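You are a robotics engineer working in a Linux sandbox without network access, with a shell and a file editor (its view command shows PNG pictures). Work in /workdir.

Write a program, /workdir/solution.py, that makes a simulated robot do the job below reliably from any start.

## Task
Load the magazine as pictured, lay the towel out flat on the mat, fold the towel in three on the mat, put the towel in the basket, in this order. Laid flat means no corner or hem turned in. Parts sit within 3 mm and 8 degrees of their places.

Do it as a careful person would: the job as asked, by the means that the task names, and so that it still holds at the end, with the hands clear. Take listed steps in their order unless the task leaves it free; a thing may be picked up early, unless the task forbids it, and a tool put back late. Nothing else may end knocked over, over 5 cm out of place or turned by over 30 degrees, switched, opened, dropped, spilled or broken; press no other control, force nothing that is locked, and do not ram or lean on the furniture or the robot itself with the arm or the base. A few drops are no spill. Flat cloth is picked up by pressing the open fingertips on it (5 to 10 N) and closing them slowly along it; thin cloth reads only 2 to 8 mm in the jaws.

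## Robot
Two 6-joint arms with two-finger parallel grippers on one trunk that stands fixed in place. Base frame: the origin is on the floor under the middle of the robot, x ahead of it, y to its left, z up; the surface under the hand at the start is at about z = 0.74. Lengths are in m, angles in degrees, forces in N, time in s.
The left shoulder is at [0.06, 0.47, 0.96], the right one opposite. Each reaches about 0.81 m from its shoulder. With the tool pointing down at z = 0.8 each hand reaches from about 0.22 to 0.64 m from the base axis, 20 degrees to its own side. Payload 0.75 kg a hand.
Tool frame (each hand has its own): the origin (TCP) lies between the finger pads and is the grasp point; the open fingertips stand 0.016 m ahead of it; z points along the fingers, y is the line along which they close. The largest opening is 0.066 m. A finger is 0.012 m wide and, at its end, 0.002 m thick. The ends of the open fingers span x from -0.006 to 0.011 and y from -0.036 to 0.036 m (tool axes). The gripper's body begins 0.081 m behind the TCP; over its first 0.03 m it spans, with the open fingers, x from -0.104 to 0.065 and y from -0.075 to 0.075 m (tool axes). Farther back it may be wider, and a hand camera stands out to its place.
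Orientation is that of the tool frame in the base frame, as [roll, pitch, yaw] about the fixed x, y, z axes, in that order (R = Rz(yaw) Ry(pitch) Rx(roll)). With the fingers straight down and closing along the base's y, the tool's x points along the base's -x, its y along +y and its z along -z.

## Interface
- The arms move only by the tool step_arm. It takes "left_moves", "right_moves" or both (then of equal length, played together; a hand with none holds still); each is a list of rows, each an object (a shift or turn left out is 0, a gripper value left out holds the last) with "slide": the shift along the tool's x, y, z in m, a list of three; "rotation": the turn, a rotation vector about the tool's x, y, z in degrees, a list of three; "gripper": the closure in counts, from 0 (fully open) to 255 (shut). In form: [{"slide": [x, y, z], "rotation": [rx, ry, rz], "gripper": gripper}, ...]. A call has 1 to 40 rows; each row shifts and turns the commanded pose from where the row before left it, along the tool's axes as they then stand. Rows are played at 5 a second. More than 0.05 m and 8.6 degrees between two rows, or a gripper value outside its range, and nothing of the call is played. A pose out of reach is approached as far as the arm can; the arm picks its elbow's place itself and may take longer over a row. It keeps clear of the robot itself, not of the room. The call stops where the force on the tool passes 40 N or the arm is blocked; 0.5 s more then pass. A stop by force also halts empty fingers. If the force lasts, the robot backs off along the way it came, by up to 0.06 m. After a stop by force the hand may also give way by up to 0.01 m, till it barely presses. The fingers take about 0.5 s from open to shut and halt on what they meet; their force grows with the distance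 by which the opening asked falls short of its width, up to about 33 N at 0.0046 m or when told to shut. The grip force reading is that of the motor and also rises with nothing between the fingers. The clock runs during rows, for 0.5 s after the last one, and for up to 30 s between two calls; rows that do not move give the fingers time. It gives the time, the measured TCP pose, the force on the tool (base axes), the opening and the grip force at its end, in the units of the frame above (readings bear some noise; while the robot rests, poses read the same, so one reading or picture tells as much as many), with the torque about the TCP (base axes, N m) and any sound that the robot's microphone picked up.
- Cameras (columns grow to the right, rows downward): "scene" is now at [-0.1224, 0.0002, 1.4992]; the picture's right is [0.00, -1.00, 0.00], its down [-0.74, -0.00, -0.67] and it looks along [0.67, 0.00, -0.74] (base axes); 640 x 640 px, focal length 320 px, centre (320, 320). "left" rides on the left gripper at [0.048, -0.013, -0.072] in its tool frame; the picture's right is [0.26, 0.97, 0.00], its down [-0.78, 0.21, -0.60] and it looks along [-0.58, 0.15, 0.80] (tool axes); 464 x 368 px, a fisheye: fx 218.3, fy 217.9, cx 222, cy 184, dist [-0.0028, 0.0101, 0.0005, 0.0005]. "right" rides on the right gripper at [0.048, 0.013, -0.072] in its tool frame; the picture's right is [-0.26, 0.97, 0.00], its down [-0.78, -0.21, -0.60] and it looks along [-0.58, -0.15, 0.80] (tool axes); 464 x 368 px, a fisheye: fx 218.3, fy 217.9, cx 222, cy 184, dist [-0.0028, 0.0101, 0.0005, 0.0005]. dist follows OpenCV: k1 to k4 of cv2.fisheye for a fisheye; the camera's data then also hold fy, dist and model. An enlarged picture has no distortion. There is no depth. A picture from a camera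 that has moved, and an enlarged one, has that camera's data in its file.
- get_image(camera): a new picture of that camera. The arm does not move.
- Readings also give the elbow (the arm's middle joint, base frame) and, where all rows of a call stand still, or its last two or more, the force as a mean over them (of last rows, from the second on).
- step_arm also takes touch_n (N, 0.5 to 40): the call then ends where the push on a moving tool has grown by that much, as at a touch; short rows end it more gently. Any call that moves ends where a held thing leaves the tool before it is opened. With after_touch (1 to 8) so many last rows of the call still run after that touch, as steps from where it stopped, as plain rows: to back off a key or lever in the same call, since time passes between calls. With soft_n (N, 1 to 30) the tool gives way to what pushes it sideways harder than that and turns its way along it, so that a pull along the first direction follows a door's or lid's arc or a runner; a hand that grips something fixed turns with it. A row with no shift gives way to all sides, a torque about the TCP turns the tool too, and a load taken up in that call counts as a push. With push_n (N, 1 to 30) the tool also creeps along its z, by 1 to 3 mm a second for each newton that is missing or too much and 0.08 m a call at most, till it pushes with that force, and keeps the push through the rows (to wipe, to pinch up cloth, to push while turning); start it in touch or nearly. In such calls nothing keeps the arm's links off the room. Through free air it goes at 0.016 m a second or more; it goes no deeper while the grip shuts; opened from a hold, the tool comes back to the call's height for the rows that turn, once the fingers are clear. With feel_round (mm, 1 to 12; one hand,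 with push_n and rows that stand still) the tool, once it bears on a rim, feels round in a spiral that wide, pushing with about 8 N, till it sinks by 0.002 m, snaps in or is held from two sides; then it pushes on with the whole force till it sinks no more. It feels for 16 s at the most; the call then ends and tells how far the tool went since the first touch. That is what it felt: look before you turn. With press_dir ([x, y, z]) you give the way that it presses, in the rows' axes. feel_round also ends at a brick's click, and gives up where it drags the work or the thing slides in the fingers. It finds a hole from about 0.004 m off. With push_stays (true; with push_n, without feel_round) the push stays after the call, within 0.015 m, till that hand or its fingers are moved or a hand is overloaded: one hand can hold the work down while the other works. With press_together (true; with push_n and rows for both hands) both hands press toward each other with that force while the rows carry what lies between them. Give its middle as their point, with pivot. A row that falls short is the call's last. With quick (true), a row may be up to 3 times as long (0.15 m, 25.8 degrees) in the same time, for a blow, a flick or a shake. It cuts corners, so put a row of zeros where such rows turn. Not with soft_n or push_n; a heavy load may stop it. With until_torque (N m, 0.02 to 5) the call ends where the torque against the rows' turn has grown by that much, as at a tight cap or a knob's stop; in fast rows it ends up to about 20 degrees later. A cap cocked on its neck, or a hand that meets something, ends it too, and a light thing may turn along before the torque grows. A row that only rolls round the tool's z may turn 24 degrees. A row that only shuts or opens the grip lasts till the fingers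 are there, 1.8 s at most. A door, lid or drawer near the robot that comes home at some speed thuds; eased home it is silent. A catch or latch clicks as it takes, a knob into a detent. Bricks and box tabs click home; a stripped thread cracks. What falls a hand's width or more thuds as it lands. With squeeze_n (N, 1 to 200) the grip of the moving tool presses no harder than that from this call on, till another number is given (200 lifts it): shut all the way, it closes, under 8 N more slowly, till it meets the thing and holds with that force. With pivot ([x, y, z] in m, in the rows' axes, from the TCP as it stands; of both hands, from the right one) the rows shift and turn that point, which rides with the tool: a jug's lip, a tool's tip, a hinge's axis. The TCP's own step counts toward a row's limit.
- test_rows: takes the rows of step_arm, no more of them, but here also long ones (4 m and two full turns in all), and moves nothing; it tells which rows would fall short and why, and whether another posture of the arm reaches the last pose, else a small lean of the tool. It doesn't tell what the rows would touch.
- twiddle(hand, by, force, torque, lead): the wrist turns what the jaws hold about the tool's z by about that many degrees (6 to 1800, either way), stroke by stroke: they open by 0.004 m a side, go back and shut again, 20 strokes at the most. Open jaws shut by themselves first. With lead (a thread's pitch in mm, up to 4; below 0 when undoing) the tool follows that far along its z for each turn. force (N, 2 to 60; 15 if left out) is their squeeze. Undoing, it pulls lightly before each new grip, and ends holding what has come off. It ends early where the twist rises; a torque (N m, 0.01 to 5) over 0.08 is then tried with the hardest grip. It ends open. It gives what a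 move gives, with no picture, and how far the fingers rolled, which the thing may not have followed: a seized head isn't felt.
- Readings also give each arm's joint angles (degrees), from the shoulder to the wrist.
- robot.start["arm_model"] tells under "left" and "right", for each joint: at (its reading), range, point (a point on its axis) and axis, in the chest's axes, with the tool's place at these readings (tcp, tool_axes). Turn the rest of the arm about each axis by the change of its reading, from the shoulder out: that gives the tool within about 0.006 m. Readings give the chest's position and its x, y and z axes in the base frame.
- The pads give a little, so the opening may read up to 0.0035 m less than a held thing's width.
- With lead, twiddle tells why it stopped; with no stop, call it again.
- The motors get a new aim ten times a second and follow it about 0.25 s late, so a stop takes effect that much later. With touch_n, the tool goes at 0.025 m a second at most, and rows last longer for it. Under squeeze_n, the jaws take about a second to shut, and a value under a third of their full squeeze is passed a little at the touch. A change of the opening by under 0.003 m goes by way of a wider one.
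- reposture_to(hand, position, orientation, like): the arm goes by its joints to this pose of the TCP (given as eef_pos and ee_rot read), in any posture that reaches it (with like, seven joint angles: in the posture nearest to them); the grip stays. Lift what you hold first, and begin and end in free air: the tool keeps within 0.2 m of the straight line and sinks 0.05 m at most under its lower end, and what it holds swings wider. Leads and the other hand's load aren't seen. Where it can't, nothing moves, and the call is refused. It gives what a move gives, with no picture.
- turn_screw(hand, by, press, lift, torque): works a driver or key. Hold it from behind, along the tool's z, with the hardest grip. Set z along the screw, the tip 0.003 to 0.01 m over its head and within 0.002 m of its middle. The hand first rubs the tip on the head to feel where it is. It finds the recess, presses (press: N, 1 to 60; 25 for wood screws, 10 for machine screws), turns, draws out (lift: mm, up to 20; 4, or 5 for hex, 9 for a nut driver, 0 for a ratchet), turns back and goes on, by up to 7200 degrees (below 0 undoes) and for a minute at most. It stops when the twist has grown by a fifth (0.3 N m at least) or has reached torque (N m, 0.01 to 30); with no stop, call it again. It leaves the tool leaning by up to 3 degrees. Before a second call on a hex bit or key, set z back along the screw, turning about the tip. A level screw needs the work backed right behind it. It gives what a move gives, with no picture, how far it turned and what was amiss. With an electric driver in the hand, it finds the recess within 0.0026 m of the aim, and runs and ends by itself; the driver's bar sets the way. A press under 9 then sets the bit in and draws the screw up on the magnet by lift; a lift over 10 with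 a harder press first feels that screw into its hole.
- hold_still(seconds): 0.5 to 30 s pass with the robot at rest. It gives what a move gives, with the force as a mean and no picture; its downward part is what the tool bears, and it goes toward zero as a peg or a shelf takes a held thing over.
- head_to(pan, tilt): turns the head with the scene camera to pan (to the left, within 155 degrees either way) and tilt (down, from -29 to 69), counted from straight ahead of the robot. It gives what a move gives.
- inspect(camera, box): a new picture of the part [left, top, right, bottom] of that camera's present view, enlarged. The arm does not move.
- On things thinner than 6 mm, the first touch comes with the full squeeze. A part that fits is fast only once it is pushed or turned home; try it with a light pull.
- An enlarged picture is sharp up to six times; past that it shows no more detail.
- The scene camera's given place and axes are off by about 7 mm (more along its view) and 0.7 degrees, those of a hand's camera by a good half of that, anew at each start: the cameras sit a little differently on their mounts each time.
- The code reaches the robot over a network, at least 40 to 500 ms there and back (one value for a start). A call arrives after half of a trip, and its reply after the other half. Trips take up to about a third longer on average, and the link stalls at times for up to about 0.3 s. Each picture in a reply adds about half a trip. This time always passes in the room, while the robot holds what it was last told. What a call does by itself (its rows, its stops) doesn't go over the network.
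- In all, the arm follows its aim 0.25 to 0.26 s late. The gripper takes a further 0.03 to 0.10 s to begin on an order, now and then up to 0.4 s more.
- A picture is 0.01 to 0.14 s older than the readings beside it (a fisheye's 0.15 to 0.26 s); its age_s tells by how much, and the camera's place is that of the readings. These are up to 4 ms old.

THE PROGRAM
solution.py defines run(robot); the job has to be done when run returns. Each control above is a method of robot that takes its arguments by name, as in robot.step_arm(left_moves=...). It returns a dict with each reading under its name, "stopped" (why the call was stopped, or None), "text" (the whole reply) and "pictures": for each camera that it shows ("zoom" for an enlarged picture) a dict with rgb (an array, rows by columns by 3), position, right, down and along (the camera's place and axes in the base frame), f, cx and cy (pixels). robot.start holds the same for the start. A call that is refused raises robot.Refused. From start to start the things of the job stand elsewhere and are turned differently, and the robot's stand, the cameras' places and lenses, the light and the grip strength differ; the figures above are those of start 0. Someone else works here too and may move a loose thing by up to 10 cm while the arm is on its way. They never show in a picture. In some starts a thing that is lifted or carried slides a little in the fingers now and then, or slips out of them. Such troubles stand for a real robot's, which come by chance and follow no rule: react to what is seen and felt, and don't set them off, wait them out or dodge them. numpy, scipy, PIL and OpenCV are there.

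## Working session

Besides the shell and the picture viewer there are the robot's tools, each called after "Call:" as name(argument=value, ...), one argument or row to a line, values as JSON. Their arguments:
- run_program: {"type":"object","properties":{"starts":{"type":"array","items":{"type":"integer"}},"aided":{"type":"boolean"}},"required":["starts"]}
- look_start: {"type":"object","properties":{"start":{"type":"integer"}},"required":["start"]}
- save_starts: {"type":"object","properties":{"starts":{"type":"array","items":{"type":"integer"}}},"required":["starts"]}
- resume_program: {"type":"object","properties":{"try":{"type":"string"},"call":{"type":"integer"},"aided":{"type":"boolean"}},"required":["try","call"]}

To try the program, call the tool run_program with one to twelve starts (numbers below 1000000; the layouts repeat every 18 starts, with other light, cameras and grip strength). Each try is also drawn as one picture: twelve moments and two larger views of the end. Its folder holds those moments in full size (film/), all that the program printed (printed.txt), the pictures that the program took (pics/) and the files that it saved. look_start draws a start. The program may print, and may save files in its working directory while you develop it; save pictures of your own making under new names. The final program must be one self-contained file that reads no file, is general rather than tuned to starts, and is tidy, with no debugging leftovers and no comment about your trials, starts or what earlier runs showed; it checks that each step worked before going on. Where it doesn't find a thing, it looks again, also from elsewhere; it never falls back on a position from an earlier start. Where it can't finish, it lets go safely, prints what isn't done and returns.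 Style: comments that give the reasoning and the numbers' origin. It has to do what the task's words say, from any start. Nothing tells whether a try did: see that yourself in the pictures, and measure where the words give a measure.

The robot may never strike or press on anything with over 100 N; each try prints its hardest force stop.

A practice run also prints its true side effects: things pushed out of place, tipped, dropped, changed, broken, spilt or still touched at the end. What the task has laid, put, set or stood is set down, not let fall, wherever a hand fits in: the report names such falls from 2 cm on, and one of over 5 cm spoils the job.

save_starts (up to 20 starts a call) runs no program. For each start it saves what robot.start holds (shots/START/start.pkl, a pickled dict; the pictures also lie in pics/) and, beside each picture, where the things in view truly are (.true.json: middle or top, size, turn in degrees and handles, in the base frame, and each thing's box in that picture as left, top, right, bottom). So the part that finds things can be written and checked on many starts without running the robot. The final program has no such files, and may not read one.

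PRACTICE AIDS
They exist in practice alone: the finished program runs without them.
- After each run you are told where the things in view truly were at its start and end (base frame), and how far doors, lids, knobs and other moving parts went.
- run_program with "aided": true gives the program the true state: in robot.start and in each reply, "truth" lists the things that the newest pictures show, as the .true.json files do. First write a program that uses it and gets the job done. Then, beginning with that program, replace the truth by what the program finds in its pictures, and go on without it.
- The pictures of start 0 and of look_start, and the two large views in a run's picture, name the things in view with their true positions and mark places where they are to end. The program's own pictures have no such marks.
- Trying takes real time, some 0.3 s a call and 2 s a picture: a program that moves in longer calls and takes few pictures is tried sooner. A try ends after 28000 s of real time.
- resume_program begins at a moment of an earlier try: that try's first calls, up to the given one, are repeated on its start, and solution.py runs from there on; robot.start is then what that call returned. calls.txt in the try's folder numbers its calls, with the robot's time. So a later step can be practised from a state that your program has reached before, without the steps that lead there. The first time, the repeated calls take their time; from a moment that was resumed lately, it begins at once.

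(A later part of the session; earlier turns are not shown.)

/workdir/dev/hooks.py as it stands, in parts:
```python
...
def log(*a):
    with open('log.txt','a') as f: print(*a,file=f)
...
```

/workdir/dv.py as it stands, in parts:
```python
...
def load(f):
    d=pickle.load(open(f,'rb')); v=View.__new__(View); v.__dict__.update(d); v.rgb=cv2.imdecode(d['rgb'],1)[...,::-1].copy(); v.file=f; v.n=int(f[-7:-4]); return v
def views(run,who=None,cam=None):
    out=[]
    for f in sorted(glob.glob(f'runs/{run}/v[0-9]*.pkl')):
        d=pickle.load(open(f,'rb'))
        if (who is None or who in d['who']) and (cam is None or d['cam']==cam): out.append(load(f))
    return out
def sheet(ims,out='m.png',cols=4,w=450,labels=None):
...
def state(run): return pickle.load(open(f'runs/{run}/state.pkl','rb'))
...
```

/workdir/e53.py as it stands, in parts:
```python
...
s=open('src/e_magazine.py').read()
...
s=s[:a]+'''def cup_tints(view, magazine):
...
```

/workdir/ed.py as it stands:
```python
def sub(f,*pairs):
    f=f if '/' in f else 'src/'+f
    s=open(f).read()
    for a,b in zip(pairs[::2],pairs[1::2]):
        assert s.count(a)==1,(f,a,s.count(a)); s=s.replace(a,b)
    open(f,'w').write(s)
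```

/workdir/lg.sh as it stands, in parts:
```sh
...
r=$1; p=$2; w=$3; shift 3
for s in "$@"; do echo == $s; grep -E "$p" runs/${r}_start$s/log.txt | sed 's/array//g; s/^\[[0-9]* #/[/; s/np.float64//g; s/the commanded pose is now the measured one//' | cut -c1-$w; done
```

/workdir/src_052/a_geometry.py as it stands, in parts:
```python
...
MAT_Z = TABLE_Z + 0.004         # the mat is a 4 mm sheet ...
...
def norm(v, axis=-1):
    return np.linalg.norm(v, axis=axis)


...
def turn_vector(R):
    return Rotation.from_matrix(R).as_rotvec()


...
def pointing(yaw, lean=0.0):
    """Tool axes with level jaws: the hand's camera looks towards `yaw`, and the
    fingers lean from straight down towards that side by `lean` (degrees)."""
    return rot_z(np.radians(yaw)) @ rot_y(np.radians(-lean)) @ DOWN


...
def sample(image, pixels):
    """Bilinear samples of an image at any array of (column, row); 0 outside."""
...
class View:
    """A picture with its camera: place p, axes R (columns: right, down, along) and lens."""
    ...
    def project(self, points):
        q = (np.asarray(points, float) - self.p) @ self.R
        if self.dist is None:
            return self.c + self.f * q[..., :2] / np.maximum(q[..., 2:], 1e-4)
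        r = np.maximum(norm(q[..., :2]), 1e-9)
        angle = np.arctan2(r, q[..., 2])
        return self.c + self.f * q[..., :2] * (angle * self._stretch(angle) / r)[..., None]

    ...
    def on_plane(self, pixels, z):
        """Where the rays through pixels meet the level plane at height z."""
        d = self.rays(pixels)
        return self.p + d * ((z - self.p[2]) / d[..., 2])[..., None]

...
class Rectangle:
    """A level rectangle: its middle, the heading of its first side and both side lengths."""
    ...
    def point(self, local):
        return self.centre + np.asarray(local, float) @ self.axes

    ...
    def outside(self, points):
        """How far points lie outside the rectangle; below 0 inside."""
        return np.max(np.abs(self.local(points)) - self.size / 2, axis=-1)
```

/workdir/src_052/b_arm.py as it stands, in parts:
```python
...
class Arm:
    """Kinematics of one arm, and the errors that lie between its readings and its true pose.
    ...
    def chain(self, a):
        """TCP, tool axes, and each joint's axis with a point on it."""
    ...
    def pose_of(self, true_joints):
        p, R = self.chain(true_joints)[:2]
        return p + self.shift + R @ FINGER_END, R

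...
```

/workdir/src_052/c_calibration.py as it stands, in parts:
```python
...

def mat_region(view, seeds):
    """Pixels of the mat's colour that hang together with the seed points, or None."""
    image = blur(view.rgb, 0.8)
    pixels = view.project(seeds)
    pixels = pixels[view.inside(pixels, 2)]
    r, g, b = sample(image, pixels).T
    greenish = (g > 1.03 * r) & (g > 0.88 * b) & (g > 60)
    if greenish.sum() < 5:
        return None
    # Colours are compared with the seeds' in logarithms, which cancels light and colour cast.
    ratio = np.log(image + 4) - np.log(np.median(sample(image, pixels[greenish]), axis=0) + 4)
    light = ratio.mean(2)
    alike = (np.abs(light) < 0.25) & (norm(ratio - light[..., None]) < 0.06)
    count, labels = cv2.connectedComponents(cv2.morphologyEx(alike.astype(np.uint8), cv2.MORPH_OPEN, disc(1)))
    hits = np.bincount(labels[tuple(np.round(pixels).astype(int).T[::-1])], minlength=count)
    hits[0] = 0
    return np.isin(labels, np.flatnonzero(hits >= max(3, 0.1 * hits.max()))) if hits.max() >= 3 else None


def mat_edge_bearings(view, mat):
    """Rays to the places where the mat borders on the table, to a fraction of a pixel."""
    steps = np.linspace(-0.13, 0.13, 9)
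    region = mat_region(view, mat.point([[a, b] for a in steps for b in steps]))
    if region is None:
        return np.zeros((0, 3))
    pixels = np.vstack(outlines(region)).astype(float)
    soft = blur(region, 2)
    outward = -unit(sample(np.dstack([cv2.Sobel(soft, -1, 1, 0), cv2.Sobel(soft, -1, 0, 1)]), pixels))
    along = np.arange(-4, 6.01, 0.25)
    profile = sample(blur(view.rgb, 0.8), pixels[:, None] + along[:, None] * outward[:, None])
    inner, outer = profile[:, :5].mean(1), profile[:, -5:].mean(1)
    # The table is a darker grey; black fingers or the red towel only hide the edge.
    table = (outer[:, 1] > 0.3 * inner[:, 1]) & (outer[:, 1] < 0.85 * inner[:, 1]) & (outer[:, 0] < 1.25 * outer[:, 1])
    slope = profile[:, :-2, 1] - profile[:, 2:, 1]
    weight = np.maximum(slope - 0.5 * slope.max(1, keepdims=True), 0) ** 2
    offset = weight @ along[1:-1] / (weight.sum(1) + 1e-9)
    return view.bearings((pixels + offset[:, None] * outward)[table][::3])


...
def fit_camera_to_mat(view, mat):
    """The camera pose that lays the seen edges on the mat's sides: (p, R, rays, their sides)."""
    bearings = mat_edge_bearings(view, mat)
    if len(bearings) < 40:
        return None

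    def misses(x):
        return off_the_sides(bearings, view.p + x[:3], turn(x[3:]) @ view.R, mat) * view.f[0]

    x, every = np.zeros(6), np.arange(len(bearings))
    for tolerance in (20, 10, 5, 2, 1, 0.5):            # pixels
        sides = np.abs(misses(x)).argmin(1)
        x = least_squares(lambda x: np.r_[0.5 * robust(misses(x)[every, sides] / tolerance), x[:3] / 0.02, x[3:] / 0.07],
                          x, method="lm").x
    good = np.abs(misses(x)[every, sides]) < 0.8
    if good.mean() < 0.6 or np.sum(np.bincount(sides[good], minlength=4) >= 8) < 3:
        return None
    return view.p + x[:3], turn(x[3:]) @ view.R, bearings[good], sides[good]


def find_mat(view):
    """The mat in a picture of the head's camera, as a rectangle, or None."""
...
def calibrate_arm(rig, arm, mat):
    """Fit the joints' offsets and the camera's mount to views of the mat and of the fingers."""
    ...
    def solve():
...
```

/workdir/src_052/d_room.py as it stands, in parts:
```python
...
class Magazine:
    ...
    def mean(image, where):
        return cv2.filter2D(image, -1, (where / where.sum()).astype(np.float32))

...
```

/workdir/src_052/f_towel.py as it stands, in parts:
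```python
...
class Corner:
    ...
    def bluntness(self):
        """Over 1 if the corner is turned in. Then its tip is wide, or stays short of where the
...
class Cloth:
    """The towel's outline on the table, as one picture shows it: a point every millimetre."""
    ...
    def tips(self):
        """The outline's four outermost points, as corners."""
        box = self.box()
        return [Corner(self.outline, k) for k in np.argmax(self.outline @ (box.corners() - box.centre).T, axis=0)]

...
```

```bash
cd /workdir; python3 - <<'E'
from ed import sub
sub('c_calibration.py',
"""    greenish = (g > 1.03 * r) & (g > 0.88 * b) & (g > 60)
""","""    # In an overexposed picture the light green mat is plain white.
    greenish = (g > np.minimum(1.03 * r, 245)) & (g > 0.88 * b) & (g > 60)
""",
"""    table = (outer[:, 1] > 0.3 * inner[:, 1]) & (outer[:, 1] < 0.85 * inner[:, 1]) & (outer[:, 0] < 1.25 * outer[:, 1])
""","""    table = (outer[:, 1] > 0.3 * inner[:, 1]) & (outer[:, 1] < 0.85 * inner[:, 1]) & (outer[:, 0] < 1.25 * outer[:, 1])
""")
E
./mkwhole.sh >/dev/null 2>&1; cat > t61.py <<'E'
from dv import *
import sys
run=sys.argv[1]; cam=sys.argv[2]; gain=float(sys.argv[3])
V=views(run)
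mat=find_mat(V[0]) if not glob.glob(f'runs/{run}/state.pkl') else Rectangle(state(run)['mat'][0],state(run)['mat'][1],[.36,.36])
ims=[]
for v in V:
    if v.cam==cam and 'sight' in v.who:
        v.rgb=np.clip(v.rgb*gain,0,255).astype(np.uint8)
        b=mat_edge_bearings(v,mat); fit=fit_camera_to_mat(v,mat)
        print(v.n,len(b),None if fit is None else ((fit[0]-v.p)*1e3,np.degrees(turn_vector(fit[1]@v.R.T)),np.bincount(fit[3],minlength=4)))
        for p in v.project(v.p+b@v.R.T): cv2.circle(v.rgb,tuple(np.round(p).astype(int)),1,(255,0,0),-1)
        if fit:
            for p in v.project(v.p+fit[2]@v.R.T): cv2.circle(v.rgb,tuple(np.round(p).astype(int)),1,(0,200,0),-1)
        ims.append(v)
sheet(ims,cols=3,w=464)
E
python3 t61.py 052_start37 left 1
```

```text
4 428 None
7 242 None
8 251 None
9 358 None
10 216 (array([  0.8523,   7.7271, -32.1085]), array([-2.8491, -3.9775, -1.423 ]), array([36,  1, 45, 54]))
11 411 None
12 460 None
13 409 None
14 164 (array([ 3.3463, -5.9225, -4.6348]), array([-1.1634, -1.6817,  0.8166]), array([ 9,  1, 39, 56]))
```

View /workdir/m.png

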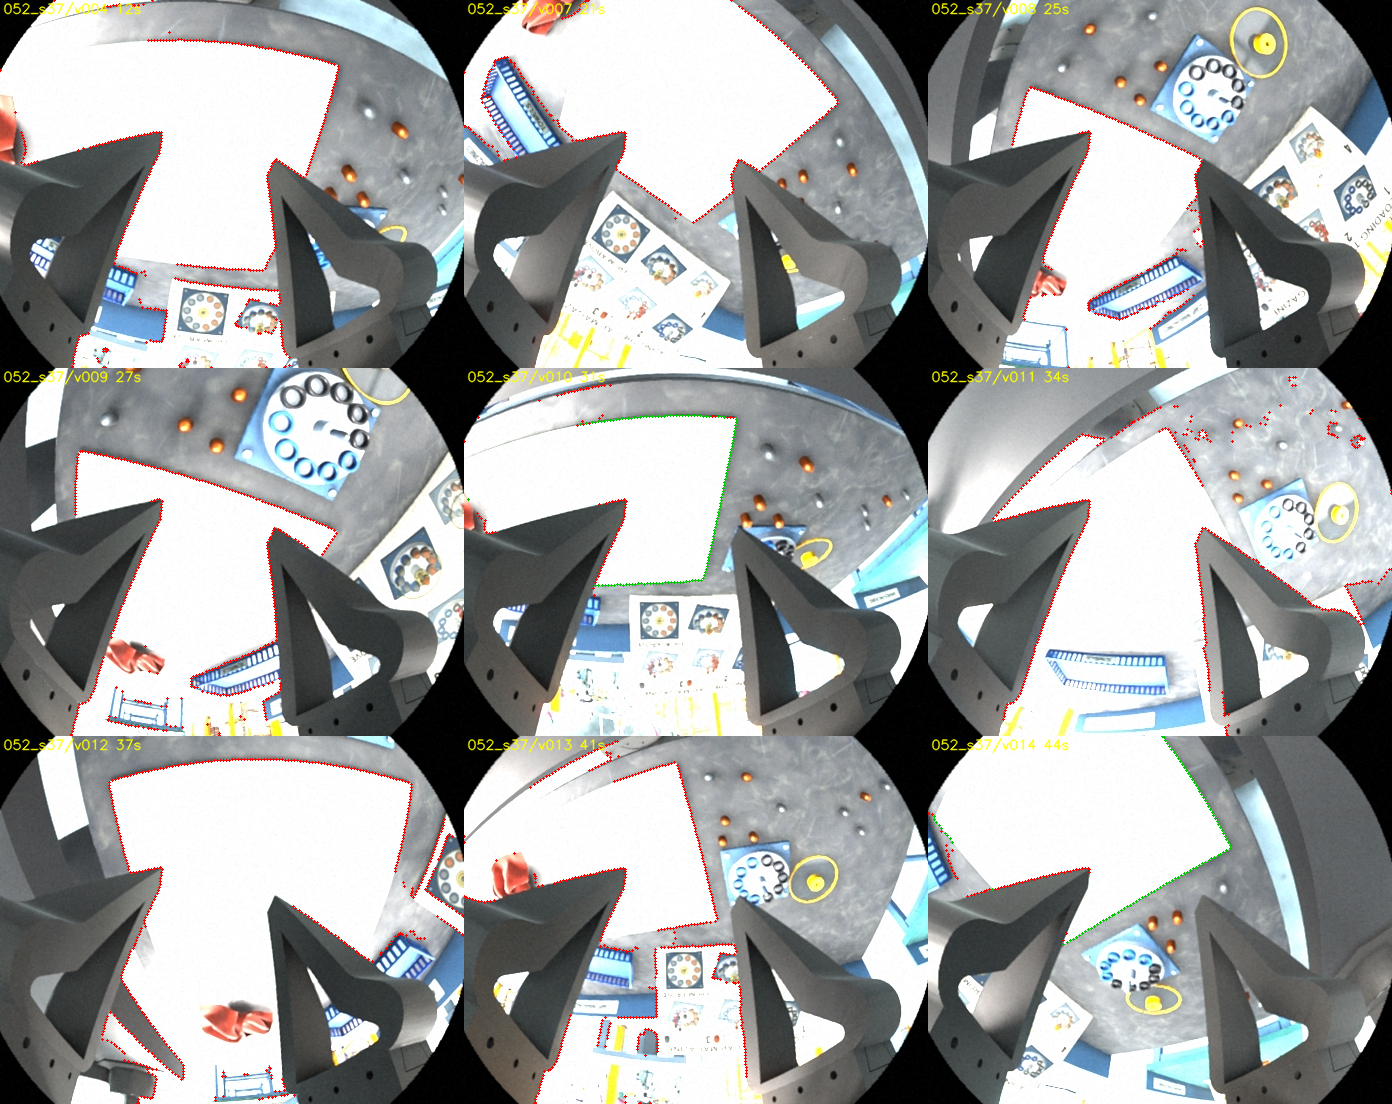

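```bash
cd /workdir; python3 - <<'E'
from ed import sub
sub('c_calibration.py',
"""    ratio = np.log(image + 4) - np.log(np.median(sample(image, pixels[greenish]), axis=0) + 4)
    light = ratio.mean(2)
    alike = (np.abs(light) < 0.25) & (norm(ratio - light[..., None]) < 0.06)
""","""    colour = np.median(sample(image, pixels[greenish]), axis=0)
    ratio = np.log(image + 4) - np.log(colour + 4)
    light = ratio.mean(2)
    alike = (np.abs(light) < (0.1 if colour.min() > WHITE else 0.25)) & (norm(ratio - light[..., None]) < 0.06)
""",
"np.minimum(1.03 * r, 245)","np.minimum(1.03 * r, WHITE)",
"def mat_region(view, seeds):","WHITE = 245                     # a camera's values end at 255, less its grain\n\n\ndef mat_region(view, seeds):",
"""    table = (outer[:, 1] > 0.3 * inner[:, 1]) & (outer[:, 1] < 0.85 * inner[:, 1]) & (outer[:, 0] < 1.25 * outer[:, 1])
""","""    # Where the mat is burnt out, it is lighter than it shows.
    share = outer[:, 1] / (inner[:, 1] + 1)
    table = (share > np.where(inner.min(1) > WHITE, 0.42, 0.3)) & (share < 0.85) & (outer[:, 0] < 1.25 * outer[:, 1])
    table &= mat.outside(view.on_plane(pixels, MAT_Z)) < 0.06
""",
"if good.mean() < 0.6 or","if good.mean() < 0.5 or")
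E
./mkwhole.sh >/dev/null 2>&1; python3 t61.py 052_start37 left 1
```

```text
4 194 (array([ -6.4938,   3.193 , -25.9109]), array([-0.9522, -4.4215,  0.4918]), array([35,  6, 71, 21]))
7 161 (array([ 2.0896, -6.5021, -6.5814]), array([-1.3948, -1.6457,  0.6235]), array([30,  7, 37, 40]))
8 118 (array([ 3.432 , -4.9188, -8.2998]), array([-0.7039, -2.8519,  0.2383]), array([ 9,  1, 19, 57]))
9 122 (array([ 8.0064, -8.2458, -4.1852]), array([ 0.9008, -2.1291,  0.1855]), array([ 9,  0, 21, 78]))
10 170 (array([  0.8029,   8.2287, -33.4629]), array([-2.8709, -4.1309, -1.4696]), array([35,  6, 43, 53]))
11 124 None
12 223 (array([ 13.1006, -10.209 ,  -0.9816]), array([ 0.2006, -0.874 ,  0.7131]), array([ 33,   0,  38, 100]))
13 120 (array([-19.2702, -15.6954, -33.0592]), array([ 0.5075, -6.0576,  0.9509]), array([26,  4, 24, 52]))
14 142 (array([ 3.2749, -6.1353, -4.2217]), array([-1.1625, -1.7005,  0.8088]), array([19,  7, 38, 54]))
```

View /workdir/m.png

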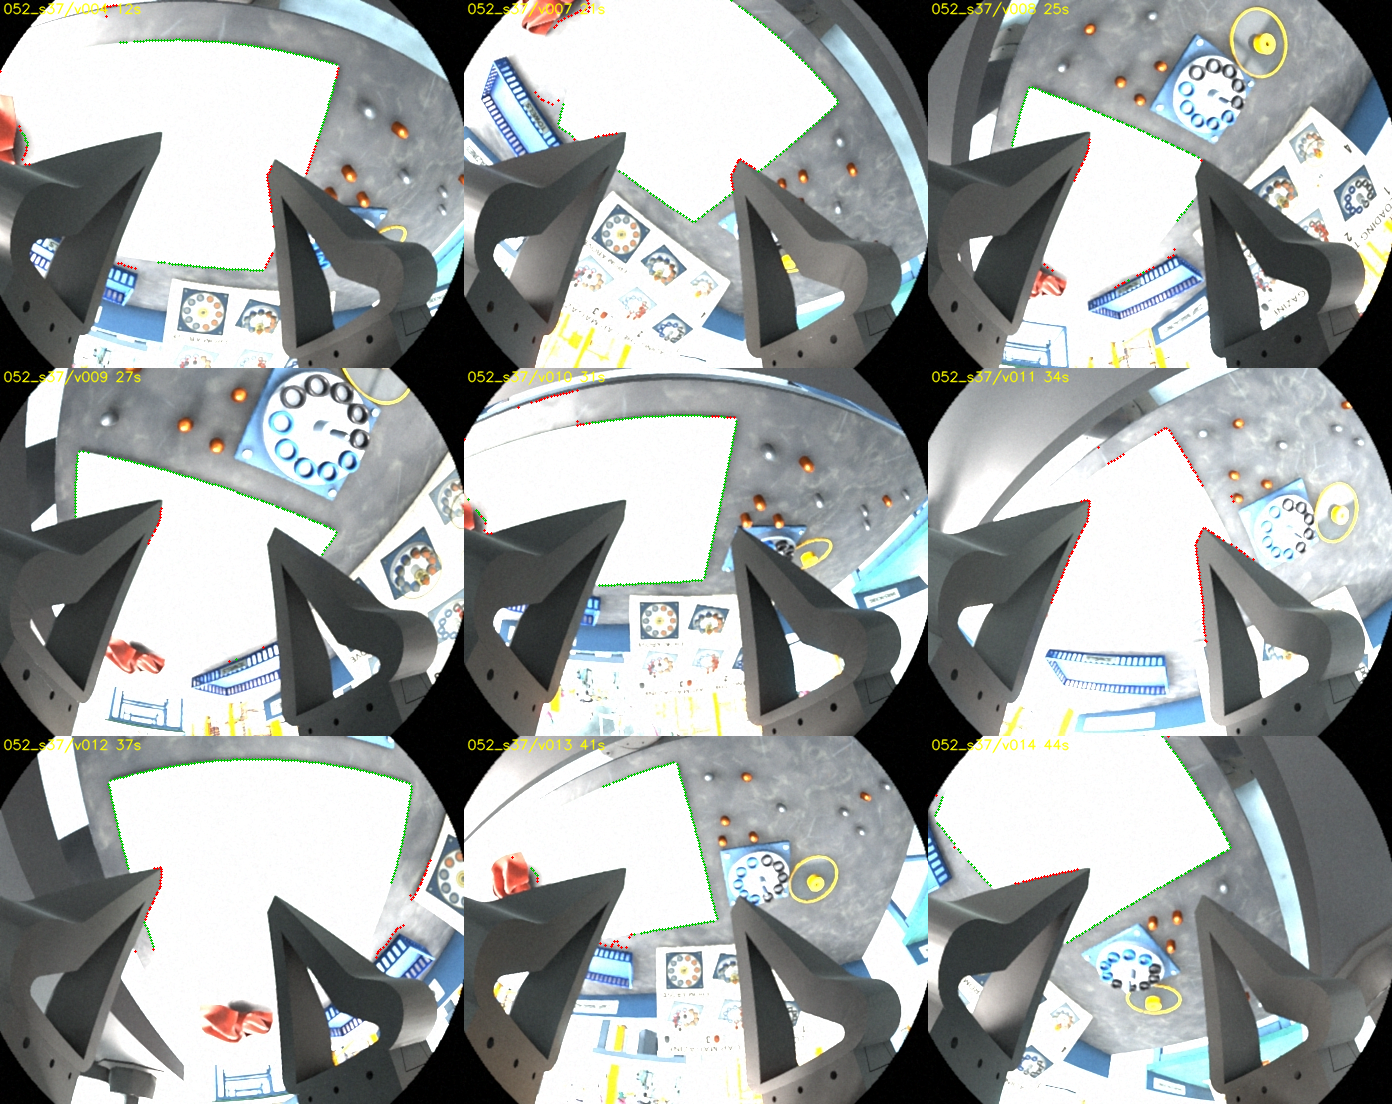

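```bash
cd /workdir; python3 - <<'E'
from ed import sub
sub('c_calibration.py',
"""    if good.mean() < 0.5 or np.sum(np.bincount(sides[good], minlength=4) >= 8) < 3:
        return None
""","""    # A handful of points can be laid on a side by chance.
    seen = np.bincount(sides[good], minlength=4) >= 8
    good &= seen[sides]
    if good.mean() < 0.5 or seen.sum() < 3:
        return None
""")
E
./mkwhole.sh >/dev/null 2>&1; cat > t62.py <<'E'
from dv import *
import sys,lib
def cal(run,cam,gain):
    V=views(run)
    mat=find_mat(V[0]) if not glob.glob(f'runs/{run}/state.pkl') else Rectangle(state(run)['mat'][0],state(run)['mat'][1],[.36,.36])
    s0=pickle.load(open('shots/%d/start.pkl'%(int(run.split('start')[1])%18),'rb'))
    arm=Arm(cam,s0); Q=[v for v in V if v.cam==cam and 'calibrate_arm' in v.who]
    class R:
        def go(s,*a,**k): pass
        def grip(s,a,o,rest): arm.opening=o
        def look(s,a=None):
            if not Q: return s.last
            v=Q.pop(0); v.rgb=np.clip(v.rgb*gain,0,255).astype(np.uint8); arm.tcp=arm.chain(v.raw[2])[:2]
            s.last=View.__new__(View); s.last.__dict__.update(v.__dict__); s.last.rgb=v.rgb*0
            return v
        def enlarge(s,b,a): return s.look()
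    ref=Arm(cam,s0)
    P=[ref.solve(np.array([x,arm.side*y,0.77]),pointing(yaw*arm.side,8)) for x,y,yaw in((0.5,0.25,-20),(0.4,0.35,-60),(0.35,0.05,-40))]
    try: calibrate_arm(R(),arm,mat)
    except Trouble as e: return str(e)
    return np.array([arm.pose_of(j+arm.offsets)[0]-ref.pose_of(j)[0] for j in P])*1e3
np.set_printoptions(precision=1)
print(cal('052_start37','left',1.0).ravel())
for run in sys.argv[1:]:
    for cam in('left','right'):
        a=cal(run,cam,1.0); print(run,cam,a if isinstance(a,str) else a.ravel())
        for g in(0.5,1.4,1.8):
            b=cal(run,cam,g); print('    ',g,b if isinstance(b,str) else (b-a).ravel())
E
python3 t62.py 052_start46 052_start42 052_start39 052_start47
```

```text
[ 5.9 -4.2  0.8  6.4 -0.8  1.   2.8 -7.4  0.7]
052_start46 left [ 0.7  0.7  4.9  2.   2.3  4.  -1.7 -2.2  4.9]
     0.5 [-0. -0. -0. -0. -0. -0. -0. -0. -0.]
     1.4 [ 0.  -0.4 -0.7  0.  -0.5 -0.1  0.3 -0.3 -0.7]
     1.8 [-0.3 -1.3 -1.1 -0.8 -2.  -0.7  0.9 -1.3 -1.2]
052_start46 right [-0.1  3.3  1.4 -0.9  1.3  1.2 -1.2  4.5  1.4]
     0.5 [-0.  0.  0. -0.  0.  0. -0. -0.  0.]
     1.4 [ 0.   0.6 -0.4 -0.1  0.6 -0.6  0.1  0.3 -0.4]
     1.8 [ 0.5  2.3 -0.9  0.1  2.1 -1.   0.6  1.  -0.8]
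052_start42 left [13.4 23.2  3.8 13.6 21.8  4.2 14.8 24.7  3.7]
     0.5 [-0. -0. -0. -0. -0.  0. -0. -0. -0.]
     1.4 [-0.7  0.2 -0.5 -1.2 -0.1 -0.6  0.   0.1 -0.5]
     1.8 [ 0.7 -0.7 -1.1  0.7 -0.9 -1.   0.8 -0.7 -1.1]
052_start42 right [12.  22.6  2.1 10.9 20.1  1.7 10.8 25.1  2.2]
     0.5 [-0. -0. -0. -0. -0.  0. -0. -0. -0.]
     1.4 [ 0.   0.  -0.1  0.   0.  -0.1  0.   0.  -0.1]
     1.8 [ 0.1  0.6  0.1 -0.1  0.6 -0.1  0.3  0.2  0.1]
052_start39 left [-1.5  2.7  1.5 -2.4  2.   0.9 -0.9  4.8  1.8]
     0.5 [-0.  0.  0. -0.  0.  0. -0.  0.  0.]
     1.4 [-0.1 -0.1  0.  -0.2 -0.1  0.1 -0.1 -0.   0. ]
     1.8 [-0.  -0.7 -0.4 -0.1 -0.7 -0.1  0.1 -0.4 -0.4]
052_start39 right [-4.4  0.3  3.9 -5.2  1.4  4.1 -2.6 -0.5  3.9]
     0.5 [ 0.  0. -0.  0.  0. -0.  0.  0. -0.]
     1.4 [ 0.   0.1  0.  -0.   0.  -0.1  0.  -0.   0. ]
     1.8 [ 0.2  1.3 -0.7 -0.   1.6 -0.5  0.6  1.3 -0.7]
052_start47 left [ -4.7   7.8  -1.2 -10.1   4.7  -1.9   2.8  10.8  -0.9]
     0.5 [-0.   0.  -0.  -0.1 -0.  -0.  -0.  -0.  -0. ]
     1.4 [ 1.5 -0.2 -0.9  2.4  0.2 -0.6  0.2  0.  -1. ]
     1.8 [ 1.5 -0.4 -0.1  2.  -0.2  0.2  0.8 -0.4 -0.1]
052_start47 right [-0.3  3.9  1.2 -0.6  3.1  1.7 -0.6  3.1  1.1]
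     0.5 [-0.   0.   0.  -0.1  0.   0.  -0.  -0.  -0. ]
     1.4 [-0.2  1.9 -0.2 -0.8  1.7 -0.2  0.3  0.6 -0.2]
     1.8 [ 1.1  4.1 -0.6  1.1  3.3 -1.2  0.3  1.2 -0.5]
```

```bash
cd /workdir; cat > t63.py <<'E'
from dv import *
import re
seen={}
for d in sorted(glob.glob('runs/0[45]*_start*')):
    s=int(re.search(r'(\d+)$',d)[1]); run=d[5:]
    if s in seen or not glob.glob(d+'/state.pkl') or not glob.glob(d+'/v001.pkl'): continue
    st=state(run); mat=Rectangle(st['mat'][0],st['mat'][1],[.36,.36]); o=[]
    P=mat.point([[a,b] for a in np.linspace(-.13,.13,9) for b in np.linspace(-.13,.13,9)])
    for cam,who in (('scene','look'),('left','sight'),('right','sight')):
        V=views(run,who,cam)[:1]
        if V: o.append(int(np.percentile(sample(V[0].rgb,V[0].project(P))[:,1],75)))
    seen[s]=o
A=np.array([v for v in seen.values() if len(v)==3]); print(len(A)); print(np.sort(A,axis=0).T)
print({k:v for k,v in seen.items() if max(v,default=0)>235})
E
python3 t63.py
```

```text
35
[[106 117 122 123 132 135 135 137 138 138 141 142 144 148 150 151 151 151 152 154 155 157 159 159 160 164 165 165 167 170 171 177 177 182 195]
 [102 153 161 162 162 162 165 165 166 166 169 172 173 173 178 185 187 187 187 188 195 195 201 204 205 205 208 210 211 216 216 222 230 240 240]
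 [154 158 158 160 165 167 169 171 174 175 177 181 181 183 183 185 186 189 190 190 191 192 194 196 197 197 197 198 199 204 205 217 218 230 234]]
{29: [155, 240, 204], 42: [165, 240, 174]}
```

```bash
cd /workdir; grep -n -i "STEP\|see area\|see -> area\|TROUBLE\|Trying\|Giving\|POSTURE" runs/052_start41/printed.txt | cut -c1-260 | tail -22; ls runs/052_start41 | grep -v pkl
```

```text
1:Giving up, as a move was cut short (row 5 (row 5: the arm can't take that pose from this posture; short by 0.018 m and 3.0 degrees)).
calls.txt
film
film.png
log.txt
pics
printed.txt
solution.py
```

```bash
cd /workdir; tail -12 runs/052_start41/log.txt | cut -c1-330; tail -8 runs/052_start41/calls.txt; grep -h "cut short\|POSTURE" runs/05[0-2]_*/log.txt | cut -c1-260
```

```text
[884 #557 v107] press [('l', np.float64(-7.3), np.float64(4.9), np.float64(15.1))]
[891 #561 v107] pinch left at [283.6  14.3] close 1 lean 4 open 48 -> 3.0 slope 1.2
[900 #568 v108] press [('r', np.float64(-1.4), np.float64(3.0), np.float64(21.0))]
[907 #572 v108] pinch right at [ 292.1 -248.2] close 1 lean 4 open 48 -> 2.3 slope 0.3
[913 #576 v108] hang 271.8
[936 #588 v111] see area 0.91 box [ 397. -116.] [275.  299.1] -1 (535,30) 88° 278/275 | (527,-264) 89° 269/140 | (261,-261) 90° 296/270 | (264,34) 90° 275/273 blunt [0.1 0.1 0.3 0.1] clean True flat False out -26
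[936 #588 v111] STEP turn_out
[956 #598 v111] press [('r', np.float64(-0.2), np.float64(1.6), np.float64(9.8)), ('l', np.float64(-16.8), np.float64(16.5), np.float64(18.6))]
[974 #606 v113] see area 0.95 box [ 413.5 -116.8] [303. 297.] -0 (507,27) 109° 99/191 | (560,-262) 86° 297/45 | (264,-259) 90° 95/297 | (263,26) 90° 243/290 blunt [0.9 0.1 0.3 0. ] clean True flat False out -28
[974 #606 v113] STEP turn_out
[995 #615 v113] press [('r', np.float64(0.8), np.float64(1.9), np.float64(6.5)), ('l', np.float64(-10.2), np.float64(11.2), np.float64(22.3))]
  [1012] {'left hand out of reach, approached as far as the arm can': "row 5 (row 5: the arm can't take that pose from this posture; short by 0.018 m and 3.0 degrees)"}
618 1002.6 s step_arm
619 1008.4 s step_arm
620 1009.9 s step_arm
621 1011.6 s step_arm
622 1012.8 s reposture_to
623 1014.2 s step_arm
624 1015.5 s step_arm
625 1020.6 s step_arm
TROUBLE Trouble("a move was cut short (row 24 (row 24: the arm can't take that pose from this posture; short by 0.026 m and 4.0 degrees))") ['turn_out', 'stroke', 'fingertips', 'hover', 'travel', 'go']
TROUBLE Trouble("a move was cut short (row 22 (row 22: the arm can't take that pose from this posture; short by 0.029 m and 2.0 degrees))") ['turn_out', 'stroke', 'fingertips', 'hover', 'travel', 'go']
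TROUBLE Trouble("a move was cut short (row 23 (row 23: the arm can't take that pose from this posture; short by 0.008 m and 1.0 degrees))") ['turn_out', 'stroke', 'fingertips', 'hover', 'travel', 'go']
```

```bash
cd /workdir; for s in 52 50; do echo == $s; grep "STEP\|see \|TROUBLE" runs/052_start$s/log.txt | sed 's/ #[0-9]* v/ v/; s/([0-9,-]*) //g' | cut -c1-210 | awk '{ if ($0 ~ /STEP/) printf "\n%s ", $0; else printf "\n     %s", $0}' | head -90; done
```

```text
== 52

     [299 v59] see area 0.34 box [ 411.9 -434. ] [190.1 217.3] 40 87° 74/76 d-0.05 | 96° 86/69 d0.10 | 151° 40/4 d1.15 | 121° 53/50 d0.67 | 96° 41/39 d0.63 | 85° 45/4 d0.49
[299 v59] STEP open_out 
     [327 v62] see area 0.48 box [ 434.1 -180. ] [180.2 384.6] 13 120° 87/134 d0.39 | 87° 79/136 d-0.06 | 124° 83/49 d0.41 | 168° 4/34 d1.01 | 10° 35/24 d0.92
     [368 v66] see area 0.55 box [554.3 -59.2] [294.4 298. ] 42 90° 210/146 d-0.08 | 79° 40/71 d0.31 | 140° 39/42 d0.94 | 21° 51/48 d0.98
     [416 v70] see area 0.89 box [445.2 -70.5] [271.4 299.2] -1 89° 273/269 | 83° 254/81 | 114° 116/29 | 87° 271/77 blunt [0.1 0.1 1.1 0.1] clean False flat False out -16
[416 v70] STEP lay_again 
     [480 v75] see area 0.85 box [453.5 -67.9] [258.1 299.4] -3 88° 80/256 | 86° 254/55 | 90° 254/254 | 89° 259/293 blunt [0.4 0.1 0.2 0.2] clean True flat False out -17
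[480 v75] STEP turn_out 
     [522 v77] see area 0.94 box [480.4 -66.9] [299.6 293. ] -0 89° 106/221 | 122° 17/46 | 92° 180/78 | 91° 210/190 blunt [0.5 1.5 0.4 0.1] clean True flat False out -20
[522 v77] STEP turn_out 
     [562 v79] see area 0.98 box [486.6 -65. ] [306.  292.8] 1 91° 55/284 | 133° 288/29 | 92° 126/287 | 89° 226/239 blunt [0.5 2.  0.3 0.2] clean True flat False out -10
[562 v79] STEP turn_out 
[562 v79] STEP lay_again 
     [627 v84] see area 0.89 box [446.7 -74.4] [269.6 297.6] -0 88° 282/265 | 89° 253/255 | 133° 29/252 | 89° 267/100 blunt [0.2 0.1 2.  0.1] clean False flat False out -19
[627 v84] STEP lay_again 
     [706 v90] see area 0.84 box [454.5 -71.2] [261.6 299.2] -1 94° 65/37 | 120° 243/4 | 88° 246/240 | 90° 222/212 blunt [1.  1.4 0.1 0.1] clean True flat False out -24
[706 v90] STEP turn_out 
     [747 v92] see area 0.94 box [484.6 -70.5] [303.9 289. ] 2 96° 53/159 | 108° 64/91 | 91° 180/67 | 90° 243/212 blunt [0.5 0.8 0.5 0.2] clean True flat False out -16
[747 v92] STEP turn_out 
     [787 v94] see area 0.96 box [487.5 -67.8] [306.1 292.6] 4 96° 53/156 | 123° 33/39 | 93° 107/145 | 89° 252/230 blunt [0.5 1.5 0.2 0.2] clean True flat False out -7
[787 v94] STEP turn_out 
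[787 v94] STEP lay_again 
     [856 v99] see area 0.89 box [441.5 -79.9] [269.2 298.4] 2 87° 147/30 | 87° 145/252 | 121° 39/225 | 90° 268/252 blunt [0.  0.2 1.4 0.4] clean False flat False out -13
[856 v99] STEP open_out 
     [888 v102] see area 0.36 box [ 399.4 -193. ] [155.5 352.4] -17 113° 58/112 d0.86 | 136° 47/75 d1.15 | 96° 31/33 d1.23 | 112° 28/39 d0.60 | 3° 33/34 d1.22
     [931 v106] see area 0.50 box [489.1 -64.5] [210.2 347.3] -4 135° 30/164 d0.63 | 145° 36/29 d0.74 | 99° 78/29 d0.14 | 129° 73/56 d0.88 | 53° 4/79 d1.21 | 174° 27/33 d1.06 | 37° 4/21 d0.85
     [1013 v112] see area 0.45 box [522.2  -1.3] [191.5 356.1] 44 109° 36/4 d1.59 | 134° 38/4 d1.11 | 113° 120/40 d0.79 | 108° 44/122 d0.49 | 60° 29/33 d1.42
[1013 v112] STEP open_out 
     [1050 v115] see area 0.49 box [ 448.3 -198.9] [222.2 320.4] 27 171° 4/36 d1.77 | 123° 49/27 d1.18 | 97° 63/43 d0.01 | 119° 247/85 d0.42 | 32° 37/38 d1.15
     [1093 v119] see area 0.53 box [478.  -62.7] [237.2 346.1] 4 143° 62/4 d1.52 | 108° 45/111 d0.26 | 85° 41/48 d0.39 | 131° 4/40 d1.40 | 102° 45/11 d1.07 | 38° 36/47 d1.27
     [1144 v123] see area 0.83 box [460.7 -81.1] [269.  300.8] 7 27° 28/4 | 110° 32/53 | 95° 113/189 | 85° 222/75 blunt [0.1 1.1 0.3 0.3] clean False flat False out -16
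[1144 v123] STEP lay_again 
     [1212 v128] see area 0.88 box [446.2 -73.5] [273. 299.] -0 85° 138/268 | 85° 247/171 | 122° 155/30 | 91° 193/119 blunt [0.1 0.2 1.5 0.1] clean False flat False out -19
[1212 v128] STEP lay_again 
     [1276 v133] see area 0.88 box [453.7 -81.2] [271.8 301. ] 2 81° 162/63 | 119° 39/43 | 90° 248/230 | 89° 246/299 blunt [0.1 1.3 0.  0. ] clean True flat False out -19
[1276 v133] STEP turn_out 
     [1317 v135] see area 0.87 box [466.7 -80. ] [298.  291.1] 6 84° 123/70 | 105° 233/41 | 93° 101/78 | 91° 249/218 blunt [0.1 2.2 0.2 0.1] clean True flat False out -17
[1317 v135] STEP turn_out 
     [1358 v137] see area 0.93 box [480.5 -83.5] [304.2 285.7] 6 81° 50/185 | 109° 4/33 | 90° 53/206 | 88° 266/109 blunt [0.1 1.3 0.3 0.2] clean True flat False out -16
[1358 v137] STEP turn_out 
     [1399 v139] see area 0.94 box [482.8 -86.2] [304.4 287.8] 7 81° 50/182 | 103° 104/37 | 93° 132/139 | 89° 273/118 blunt [0.1 1.  0.1 0.1] clean True flat False out -9
[1399 v139] STEP lay_again 
     [1467 v144] see area 0.88 box [445.6 -72.4] [268.3 298.9] -1 89° 279/267 | 89° 248/224 | 118° 38/247 | 88° 268/128 blunt [0.2 0.  1.3 0. ] clean False flat False out -22
[1467 v144] STEP turn_out 
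     [1506 v146] see area 0.98 box [464.4 -73. ] [304. 296.] -0 91° 76/203 | 92° 277/179 | 118° 39/275 | 86° 255/52 blunt [0.1 0.2 1.3 0. ] clean False flat False out -22
[1506 v146] STEP fold 
     [1552 v149] see area 0.34 box [365.5 -71.1] [103.5 301.2] 1 106° 43/91 d0.63 | 102° 40/50 d1.75 | 91° 297/84 d-0.07 | 89° 92/298 d0.10
[1552 v150] STEP stow 
     TROUBLE OutOfReach('the right arm cannot hold the towel there') ['stow', 'stage', 'reaching']
     [1595 v155] see area 0.17 box [ 414.1 -156.1] [142.  154.5] 33 47° 4/44 d1.28 | 110° 27/4 d1.57 | 121° 29/29 d1.27 | 123° 69/28 d0.94 | 125° 38/95 d1.03 | 101° 36/4 d1.43 | 7° 37/39 d2.06 | 68° 18/36 d1.51 | 10
     [1595 v157] see area 0.17 box [ 414.1 -156.1] [142.  154.5] 33 47° 4/45 d1.29 | 110° 27/4 d1.56 | 121° 29/29 d1.28 | 124° 69/28 d0.95 | 125° 37/96 d1.08 | 101° 36/4 d1.43 | 7° 37/39 d2.06 | 68° 18/36 d1.51 | 10
[1595 v157] STEP open_out 
     TROUBLE Trouble("the towel's corner is not where it was") ['open_out', 'hold_true_corner', 'take']
     [1610 v160] see area 0.17 box [ 414.1 -156.1] [142.  154.5] 33 47° 4/45 d1.29 | 108° 27/4 d1.55 | 120° 29/29 d1.24 | 122° 70/28 d0.93 | 124° 38/95 d1.04 | 102° 36/4 d1.45 | 7° 38/38 d2.05 | 70° 19/36 d1.49 | 10
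[1610 v160] STEP open_out 
     [1640 v163] see area 0.25 box [ 423.  -259.3] [163.  200.7] -15 111° 35/33 d0.54 | 89° 27/29 d1.03 | 100° 4/4 d1.46 | 157° 28/28 d1.61 | 120° 49/28 d0.72 | 91° 103/51 d0.54 | 122° 4/58 d0.81 | 159° 17/72 d1.17 
     [1678 v166] see area 0.28 box [ 426.2 -223.1] [142.6 281. ] 19 33° 40/31 d0.74 | 89° 72/37 d0.21 | 160° 39/76 d1.21 | 101° 65/67 d1.16
     [1712 v169] see area 0.33 box [ 426.3 -212.7] [152.4 325.2] 7 55° 17/29 d0.85 | 172° 38/4 d1.42 | 77° 46/63 d0.30 | 149° 29/29 d1.62 | 107° 28/29 d0.82 | 71° 45/29 d0.76 | 141° 90/51 d0.56 | 32° 33/33 d1.08
     TROUBLE Trouble('no corner of the towel was found') ['open_out', 'hold_true_corner']
     [1724 v171] see area 0.35 box [ 422.8 -213.9] [152.2 329.4] 5 110° 27/29 d1.09 | 145° 67/4 d1.37 | 76° 49/62 d0.41 | 148° 33/29 d1.67 | 104° 27/31 d0.74 | 68° 45/28 d0.74 | 132° 30/42 d1.34
[1724 v171] STEP open_out == 50

     [326 v61] see area 0.30 box [ 336.9 -514.7] [209.9 172.7] -10 88° 65/61 d0.25 | 131° 31/55 d1.08 | 141° 42/29 d1.25 | 173° 4/39 d1.15 | 85° 47/27 d0.16 | 131° 4/35 d0.88 | 86° 65/29 d0.00
[326 v61] STEP open_out 
     [355 v64] see area 0.35 box [ 384.2 -273.6] [135.3 279.8] 5 79° 56/4 d0.86 | 85° 124/44 d0.21 | 98° 94/123 d0.08 | 109° 28/133 d0.98
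     [393 v67] see area 0.40 box [ 338.9 -253.2] [154.1 319.4] 3 74° 97/161 d0.65 | 54° 50/29 d0.54 | 66° 65/4 d0.68
     [426 v70] see area 0.40 box [ 352.7 -225.7] [147.3 367.7] -6 118° 57/4 d1.08 | 96° 49/100 d0.70 | 89° 35/77 d1.03 | 118° 151/32 d1.25 | 76° 52/53 d1.07
     [468 v74] see area 0.44 box [ 431.8 -100.2] [195.4 359.8] 2 141° 42/83 d0.85 | 94° 115/45 d0.16 | 73° 44/4 d0.52 | 77° 4/48 d1.23 | 90° 28/4 d0.99 | 96° 4/4 d0.81 | 85° 47/33 d0.57
     [518 v78] see area 0.82 box [ 399.8 -126.7] [270.7 294.6] 6 84° 111/39 | 59° 37/29 | 121° 42/37 | 83° 237/40 blunt [0.5 0.  1.4 0. ] clean False flat False out -18
[518 v78] STEP lay_again 
     [584 v83] see area 0.85 box [ 389.9 -108.4] [262.1 299.4] 1 88° 58/172 | 82° 230/73 | 93° 160/148 | 89° 266/269 blunt [0.3 0.1 0.3 0.1] clean True flat False out -25
[584 v83] STEP turn_out 
     [625 v85] see area 0.98 box [ 411.6 -107.7] [302.9 292.7] 3 82° 40/295 | 111° 49/56 | 93° 147/193 | 90° 296/268 blunt [0.1 1.  0.5 0.1] clean True flat False out -21
[625 v85] STEP turn_out 
[625 v85] STEP smooth 
     [659 v87] see area 0.99 box [ 410.7 -111.9] [300.4 300.3] 2 86° 74/190 | 116° 33/59 | 93° 147/229 | 90° 291/269 blunt [0.2 1.2 0.4 0.1] clean True flat False out -24
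[659 v87] STEP turn_out 
[659 v87] STEP smooth 
[659 v87] STEP lay_again 
     [721 v92] see area 0.86 box [ 386.9 -124.3] [268.4 298.3] 4 84° 213/228 | 85° 242/117 | 132° 29/244 | 89° 269/125 blunt [0.3 0.  1.9 0.2] clean False flat False out -14
[721 v92] STEP lay_again 
     [785 v97] see area 0.86 box [ 390.6 -113.8] [260.  302.8] 2 83° 158/105 | 84° 254/92 | 92° 156/231 | 89° 216/255 blunt [0.4 0.3 0.1 0.2] clean True flat False out -26
[785 v97] STEP turn_out 
     [826 v99] see area 0.94 box [ 419.3 -112.4] [303.4 286.7] 6 87° 78/300 | 122° 30/62 | 94° 103/56 | 90° 300/141 blunt [0.1 1.5 0.6 0.1] clean True flat False out -13
[826 v99] STEP turn_out 
[826 v99] STEP lay_again 
     [893 v104] see area 0.87 box [ 389.7 -116. ] [271.3 297.2] 4 87° 118/272 | 88° 238/118 | 126° 29/228 | 89° 274/153 blunt [0.3 0.3 1.7 0.1] clean False flat False out -17
[893 v104] STEP open_out 
     [922 v107] see area 0.37 box [ 338.8 -213.3] [147.4 370.4] -10 73° 66/11 d0.52 | 110° 155/197 d0.46 | 82° 44/37 d0.12 | 133° 35/35 d0.73
     [965 v111] see area 0.48 box [430.2 -84.8] [181.7 381.4] -2 130° 130/53 d0.84 | 159° 27/4 d1.67 | 56° 65/28 d1.38 | 43° 77/17 d0.71
     [1014 v115] see area 0.85 box [404.4 -87.8] [274.6 297.8] -7 89° 80/253 | 83° 33/88 | 118° 14/4 | 85° 102/51 blunt [0.3 0.2 1.3 0.3] clean False flat False out 5
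[1014 v115] STEP lay_again 
     [1078 v120] see area 0.84 box [ 390.7 -109.3] [260.2 299.2] 1 88° 142/225 | 50° 99/37 | 86° 54/253 | 129° 42/158 blunt [0.3 0.1 0.3 1.8] clean False flat False out -28
[1078 v120] STEP lay_again 
     [1158 v126] see area 0.90 box [ 384.1 -118.2] [272.4 300.3] 1 87° 155/272 | 87° 243/225 | 131° 56/33 | 86° 271/102 blunt [0.5 0.  1.9 0.1] clean False flat False out -18
[1158 v126] STEP lay_again 
     [1221 v131] see area 0.86 box [ 395.1 -109.8] [261. 299.] -0 87° 228/229 | 86° 179/169 | 89° 263/245 | 125° 40/111 blunt [0.2 0.  0.2 1.6] clean False flat False out -27
[1221 v131] STEP lay_again 
     [1284 v136] see area 0.89 box [ 386.8 -111.3] [270.8 301.5] -1 87° 119/270 | 86° 243/237 | 128° 87/36 | 85° 271/100 blunt [0.1 0.1 1.7 0.2] clean False flat False out -23
[1284 v136] STEP lay_again 
     [1346 v141] see area 0.85 box [ 390.8 -110. ] [257. 300.] 0 92° 118/233 | 76° 258/54 | 90° 212/256 | 134° 235/29 blunt [0.1 0.2 0.1 2. ] clean False flat False out -27
[1346 v141] STEP open_out 
     [1372 v144] see area 0.42 box [ 344.3 -221.5] [175.2 353.4] -16 64° 135/32 d0.47 | 110° 87/141 d0.47 | 73° 52/45 d0.75 | 150° 42/4 d1.42 | 169° 32/4 d1.07
     [1417 v148] see area 0.50 box [420.4 -97.9] [206.8 365.1] -2 136° 31/203 d0.57 | 140° 91/31 d0.63 | 79° 53/39 d0.21 | 55° 59/31 d0.82
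     [1471 v152] see area 0.84 box [ 392.8 -110.1] [268.9 296.2] 2 88° 93/67 | 79° 43/98 | 129° 149/33 | 80° 187/46 blunt [0.3 1.1 1.8 0.1] clean False flat False out -25
[1471 v152] STEP lay_again 
     [1536 v157] see area 0.86 box [ 390.3 -108.4] [260.8 300.3] 0 89° 101/241 | 80° 45/181 | 94° 165/65 | 132° 145/28 blunt [0.1 0.1 0.5 1.9] clean False flat False out -26
[1536 v157] STEP lay_again 
     [1599 v162] see area 0.88 box [ 393.5 -119.9] [271.4 302.4] 2 87° 124/271 | 84° 68/75 | 101° 4/114 | 85° 272/103 blunt [0.1 0.4 1.  0.2] clean True flat False out -24
[1599 v162] STEP turn_out 
     [1639 v164] see area 0.97 box [ 408.5 -118. ] [303.4 295.8] 1 113° 55/29 | 90° 173/170 | 103° 69/64 | 83° 288/89 blunt [1.1 0.1 1.1 0.1] clean False flat False out -25
[1639 v164] STEP smooth 
     [1669 v166] see area 0.98 box [ 410.3 -119.2] [301.  297.1] 1 108° 50/29 | 90° 186/145 | 95° 91/69 | 84° 290/98 blunt [0.8 0.2 0.6 0.1] clean True flat True out -23
[1669 v166] STEP smooth 
[1669 v166] STEP fold 
     [1716 v169] see area 0.35 box [ 315.4 -119.7] [110.5 302.9] 3 94° 135/105 d1.17 | 91° 62/95 d1.03 | 100° 36/83 d0.30 | 86° 82/173 d0.19
[1716 v170] STEP stow 
     [1764 v175] see area 0.24 box [ 689.9 -385.2] [ 92.2 288.1] -20 123° 4/36 d0.50 | 167° 4/4 d0.93 | 89° 73/262 d0.01 | 90° 193/71 d0.09 | 128° 15/30 d0.64 | 156° 4/4 d0.98 | 123° 33/31 d0.57 | 109° 52/31 d0.45
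```

```bash
cd /workdir; cat t40.py; cat > t64.py <<'E'
from dv import *
import sys
ims=[];labs=[]
for a in sys.argv[1:]:
    run,ns=a.split(':')
    st=state(run); c=st['mat'][0]
    for n in ns.split(','):
        n,k=n.split('/')
        v=load(f'runs/{run}/v{int(n):03d}.pkl'); cl=Cloth(v,c,0.25); t=cl.tips()[int(k)]
        p=v.project(t.point+0.015*t.inward); h=int(norm(v.project(t.point+[0,0.045,0])-v.project(t.point)))
        x,y=np.round(p).astype(int); im=cv2.copyMakeBorder(v.rgb,h,h,h,h,0)[y:y+2*h,x:x+2*h]
        ims.append(np.clip(im*1.5,0,255).astype(np.uint8)); labs.append('%s v%s/%s b%.1f'%(run[9:],n,k,t.bluntness()))
sheet(ims,cols=6,w=240,labels=labs)
E
python3 t64.py 052_start50:85/1,87/1,92/2,99/1,104/2,120/3,126/2,131/3,136/2,141/3,157/3,164/2 052_start52:70/2,77/1,79/1,84/2,92/1,94/1,99/2,128/2,137/1,139/1,144/2,146/2
```

```text
from dv import *
import sys
def tops(run,ns,half=0.22):
    st=state(run); c=st['mat'][0]; P=Plan(c,half,0.001); out=[];lab=[]
    for n in ns:
        v=load(f'runs/{run}/v{n:03d}.pkl'); im=P.draw(v,CLOTH_Z); im=np.transpose(im,(1,0,2))[::-1,::-1]
        out.append(np.clip(im*1.3,0,255).astype(np.uint8)); lab.append(f'{run[4:]} v{n}')
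    return out,lab
if __name__=='__main__':
    I=[];L=[]
    for a in sys.argv[1:]:
        r,ns=a.split(':'); i,l=tops(r,[int(x) for x in ns.split(',')]); I+=i;L+=l
    sheet(I,cols=6,w=320,labels=L)
```

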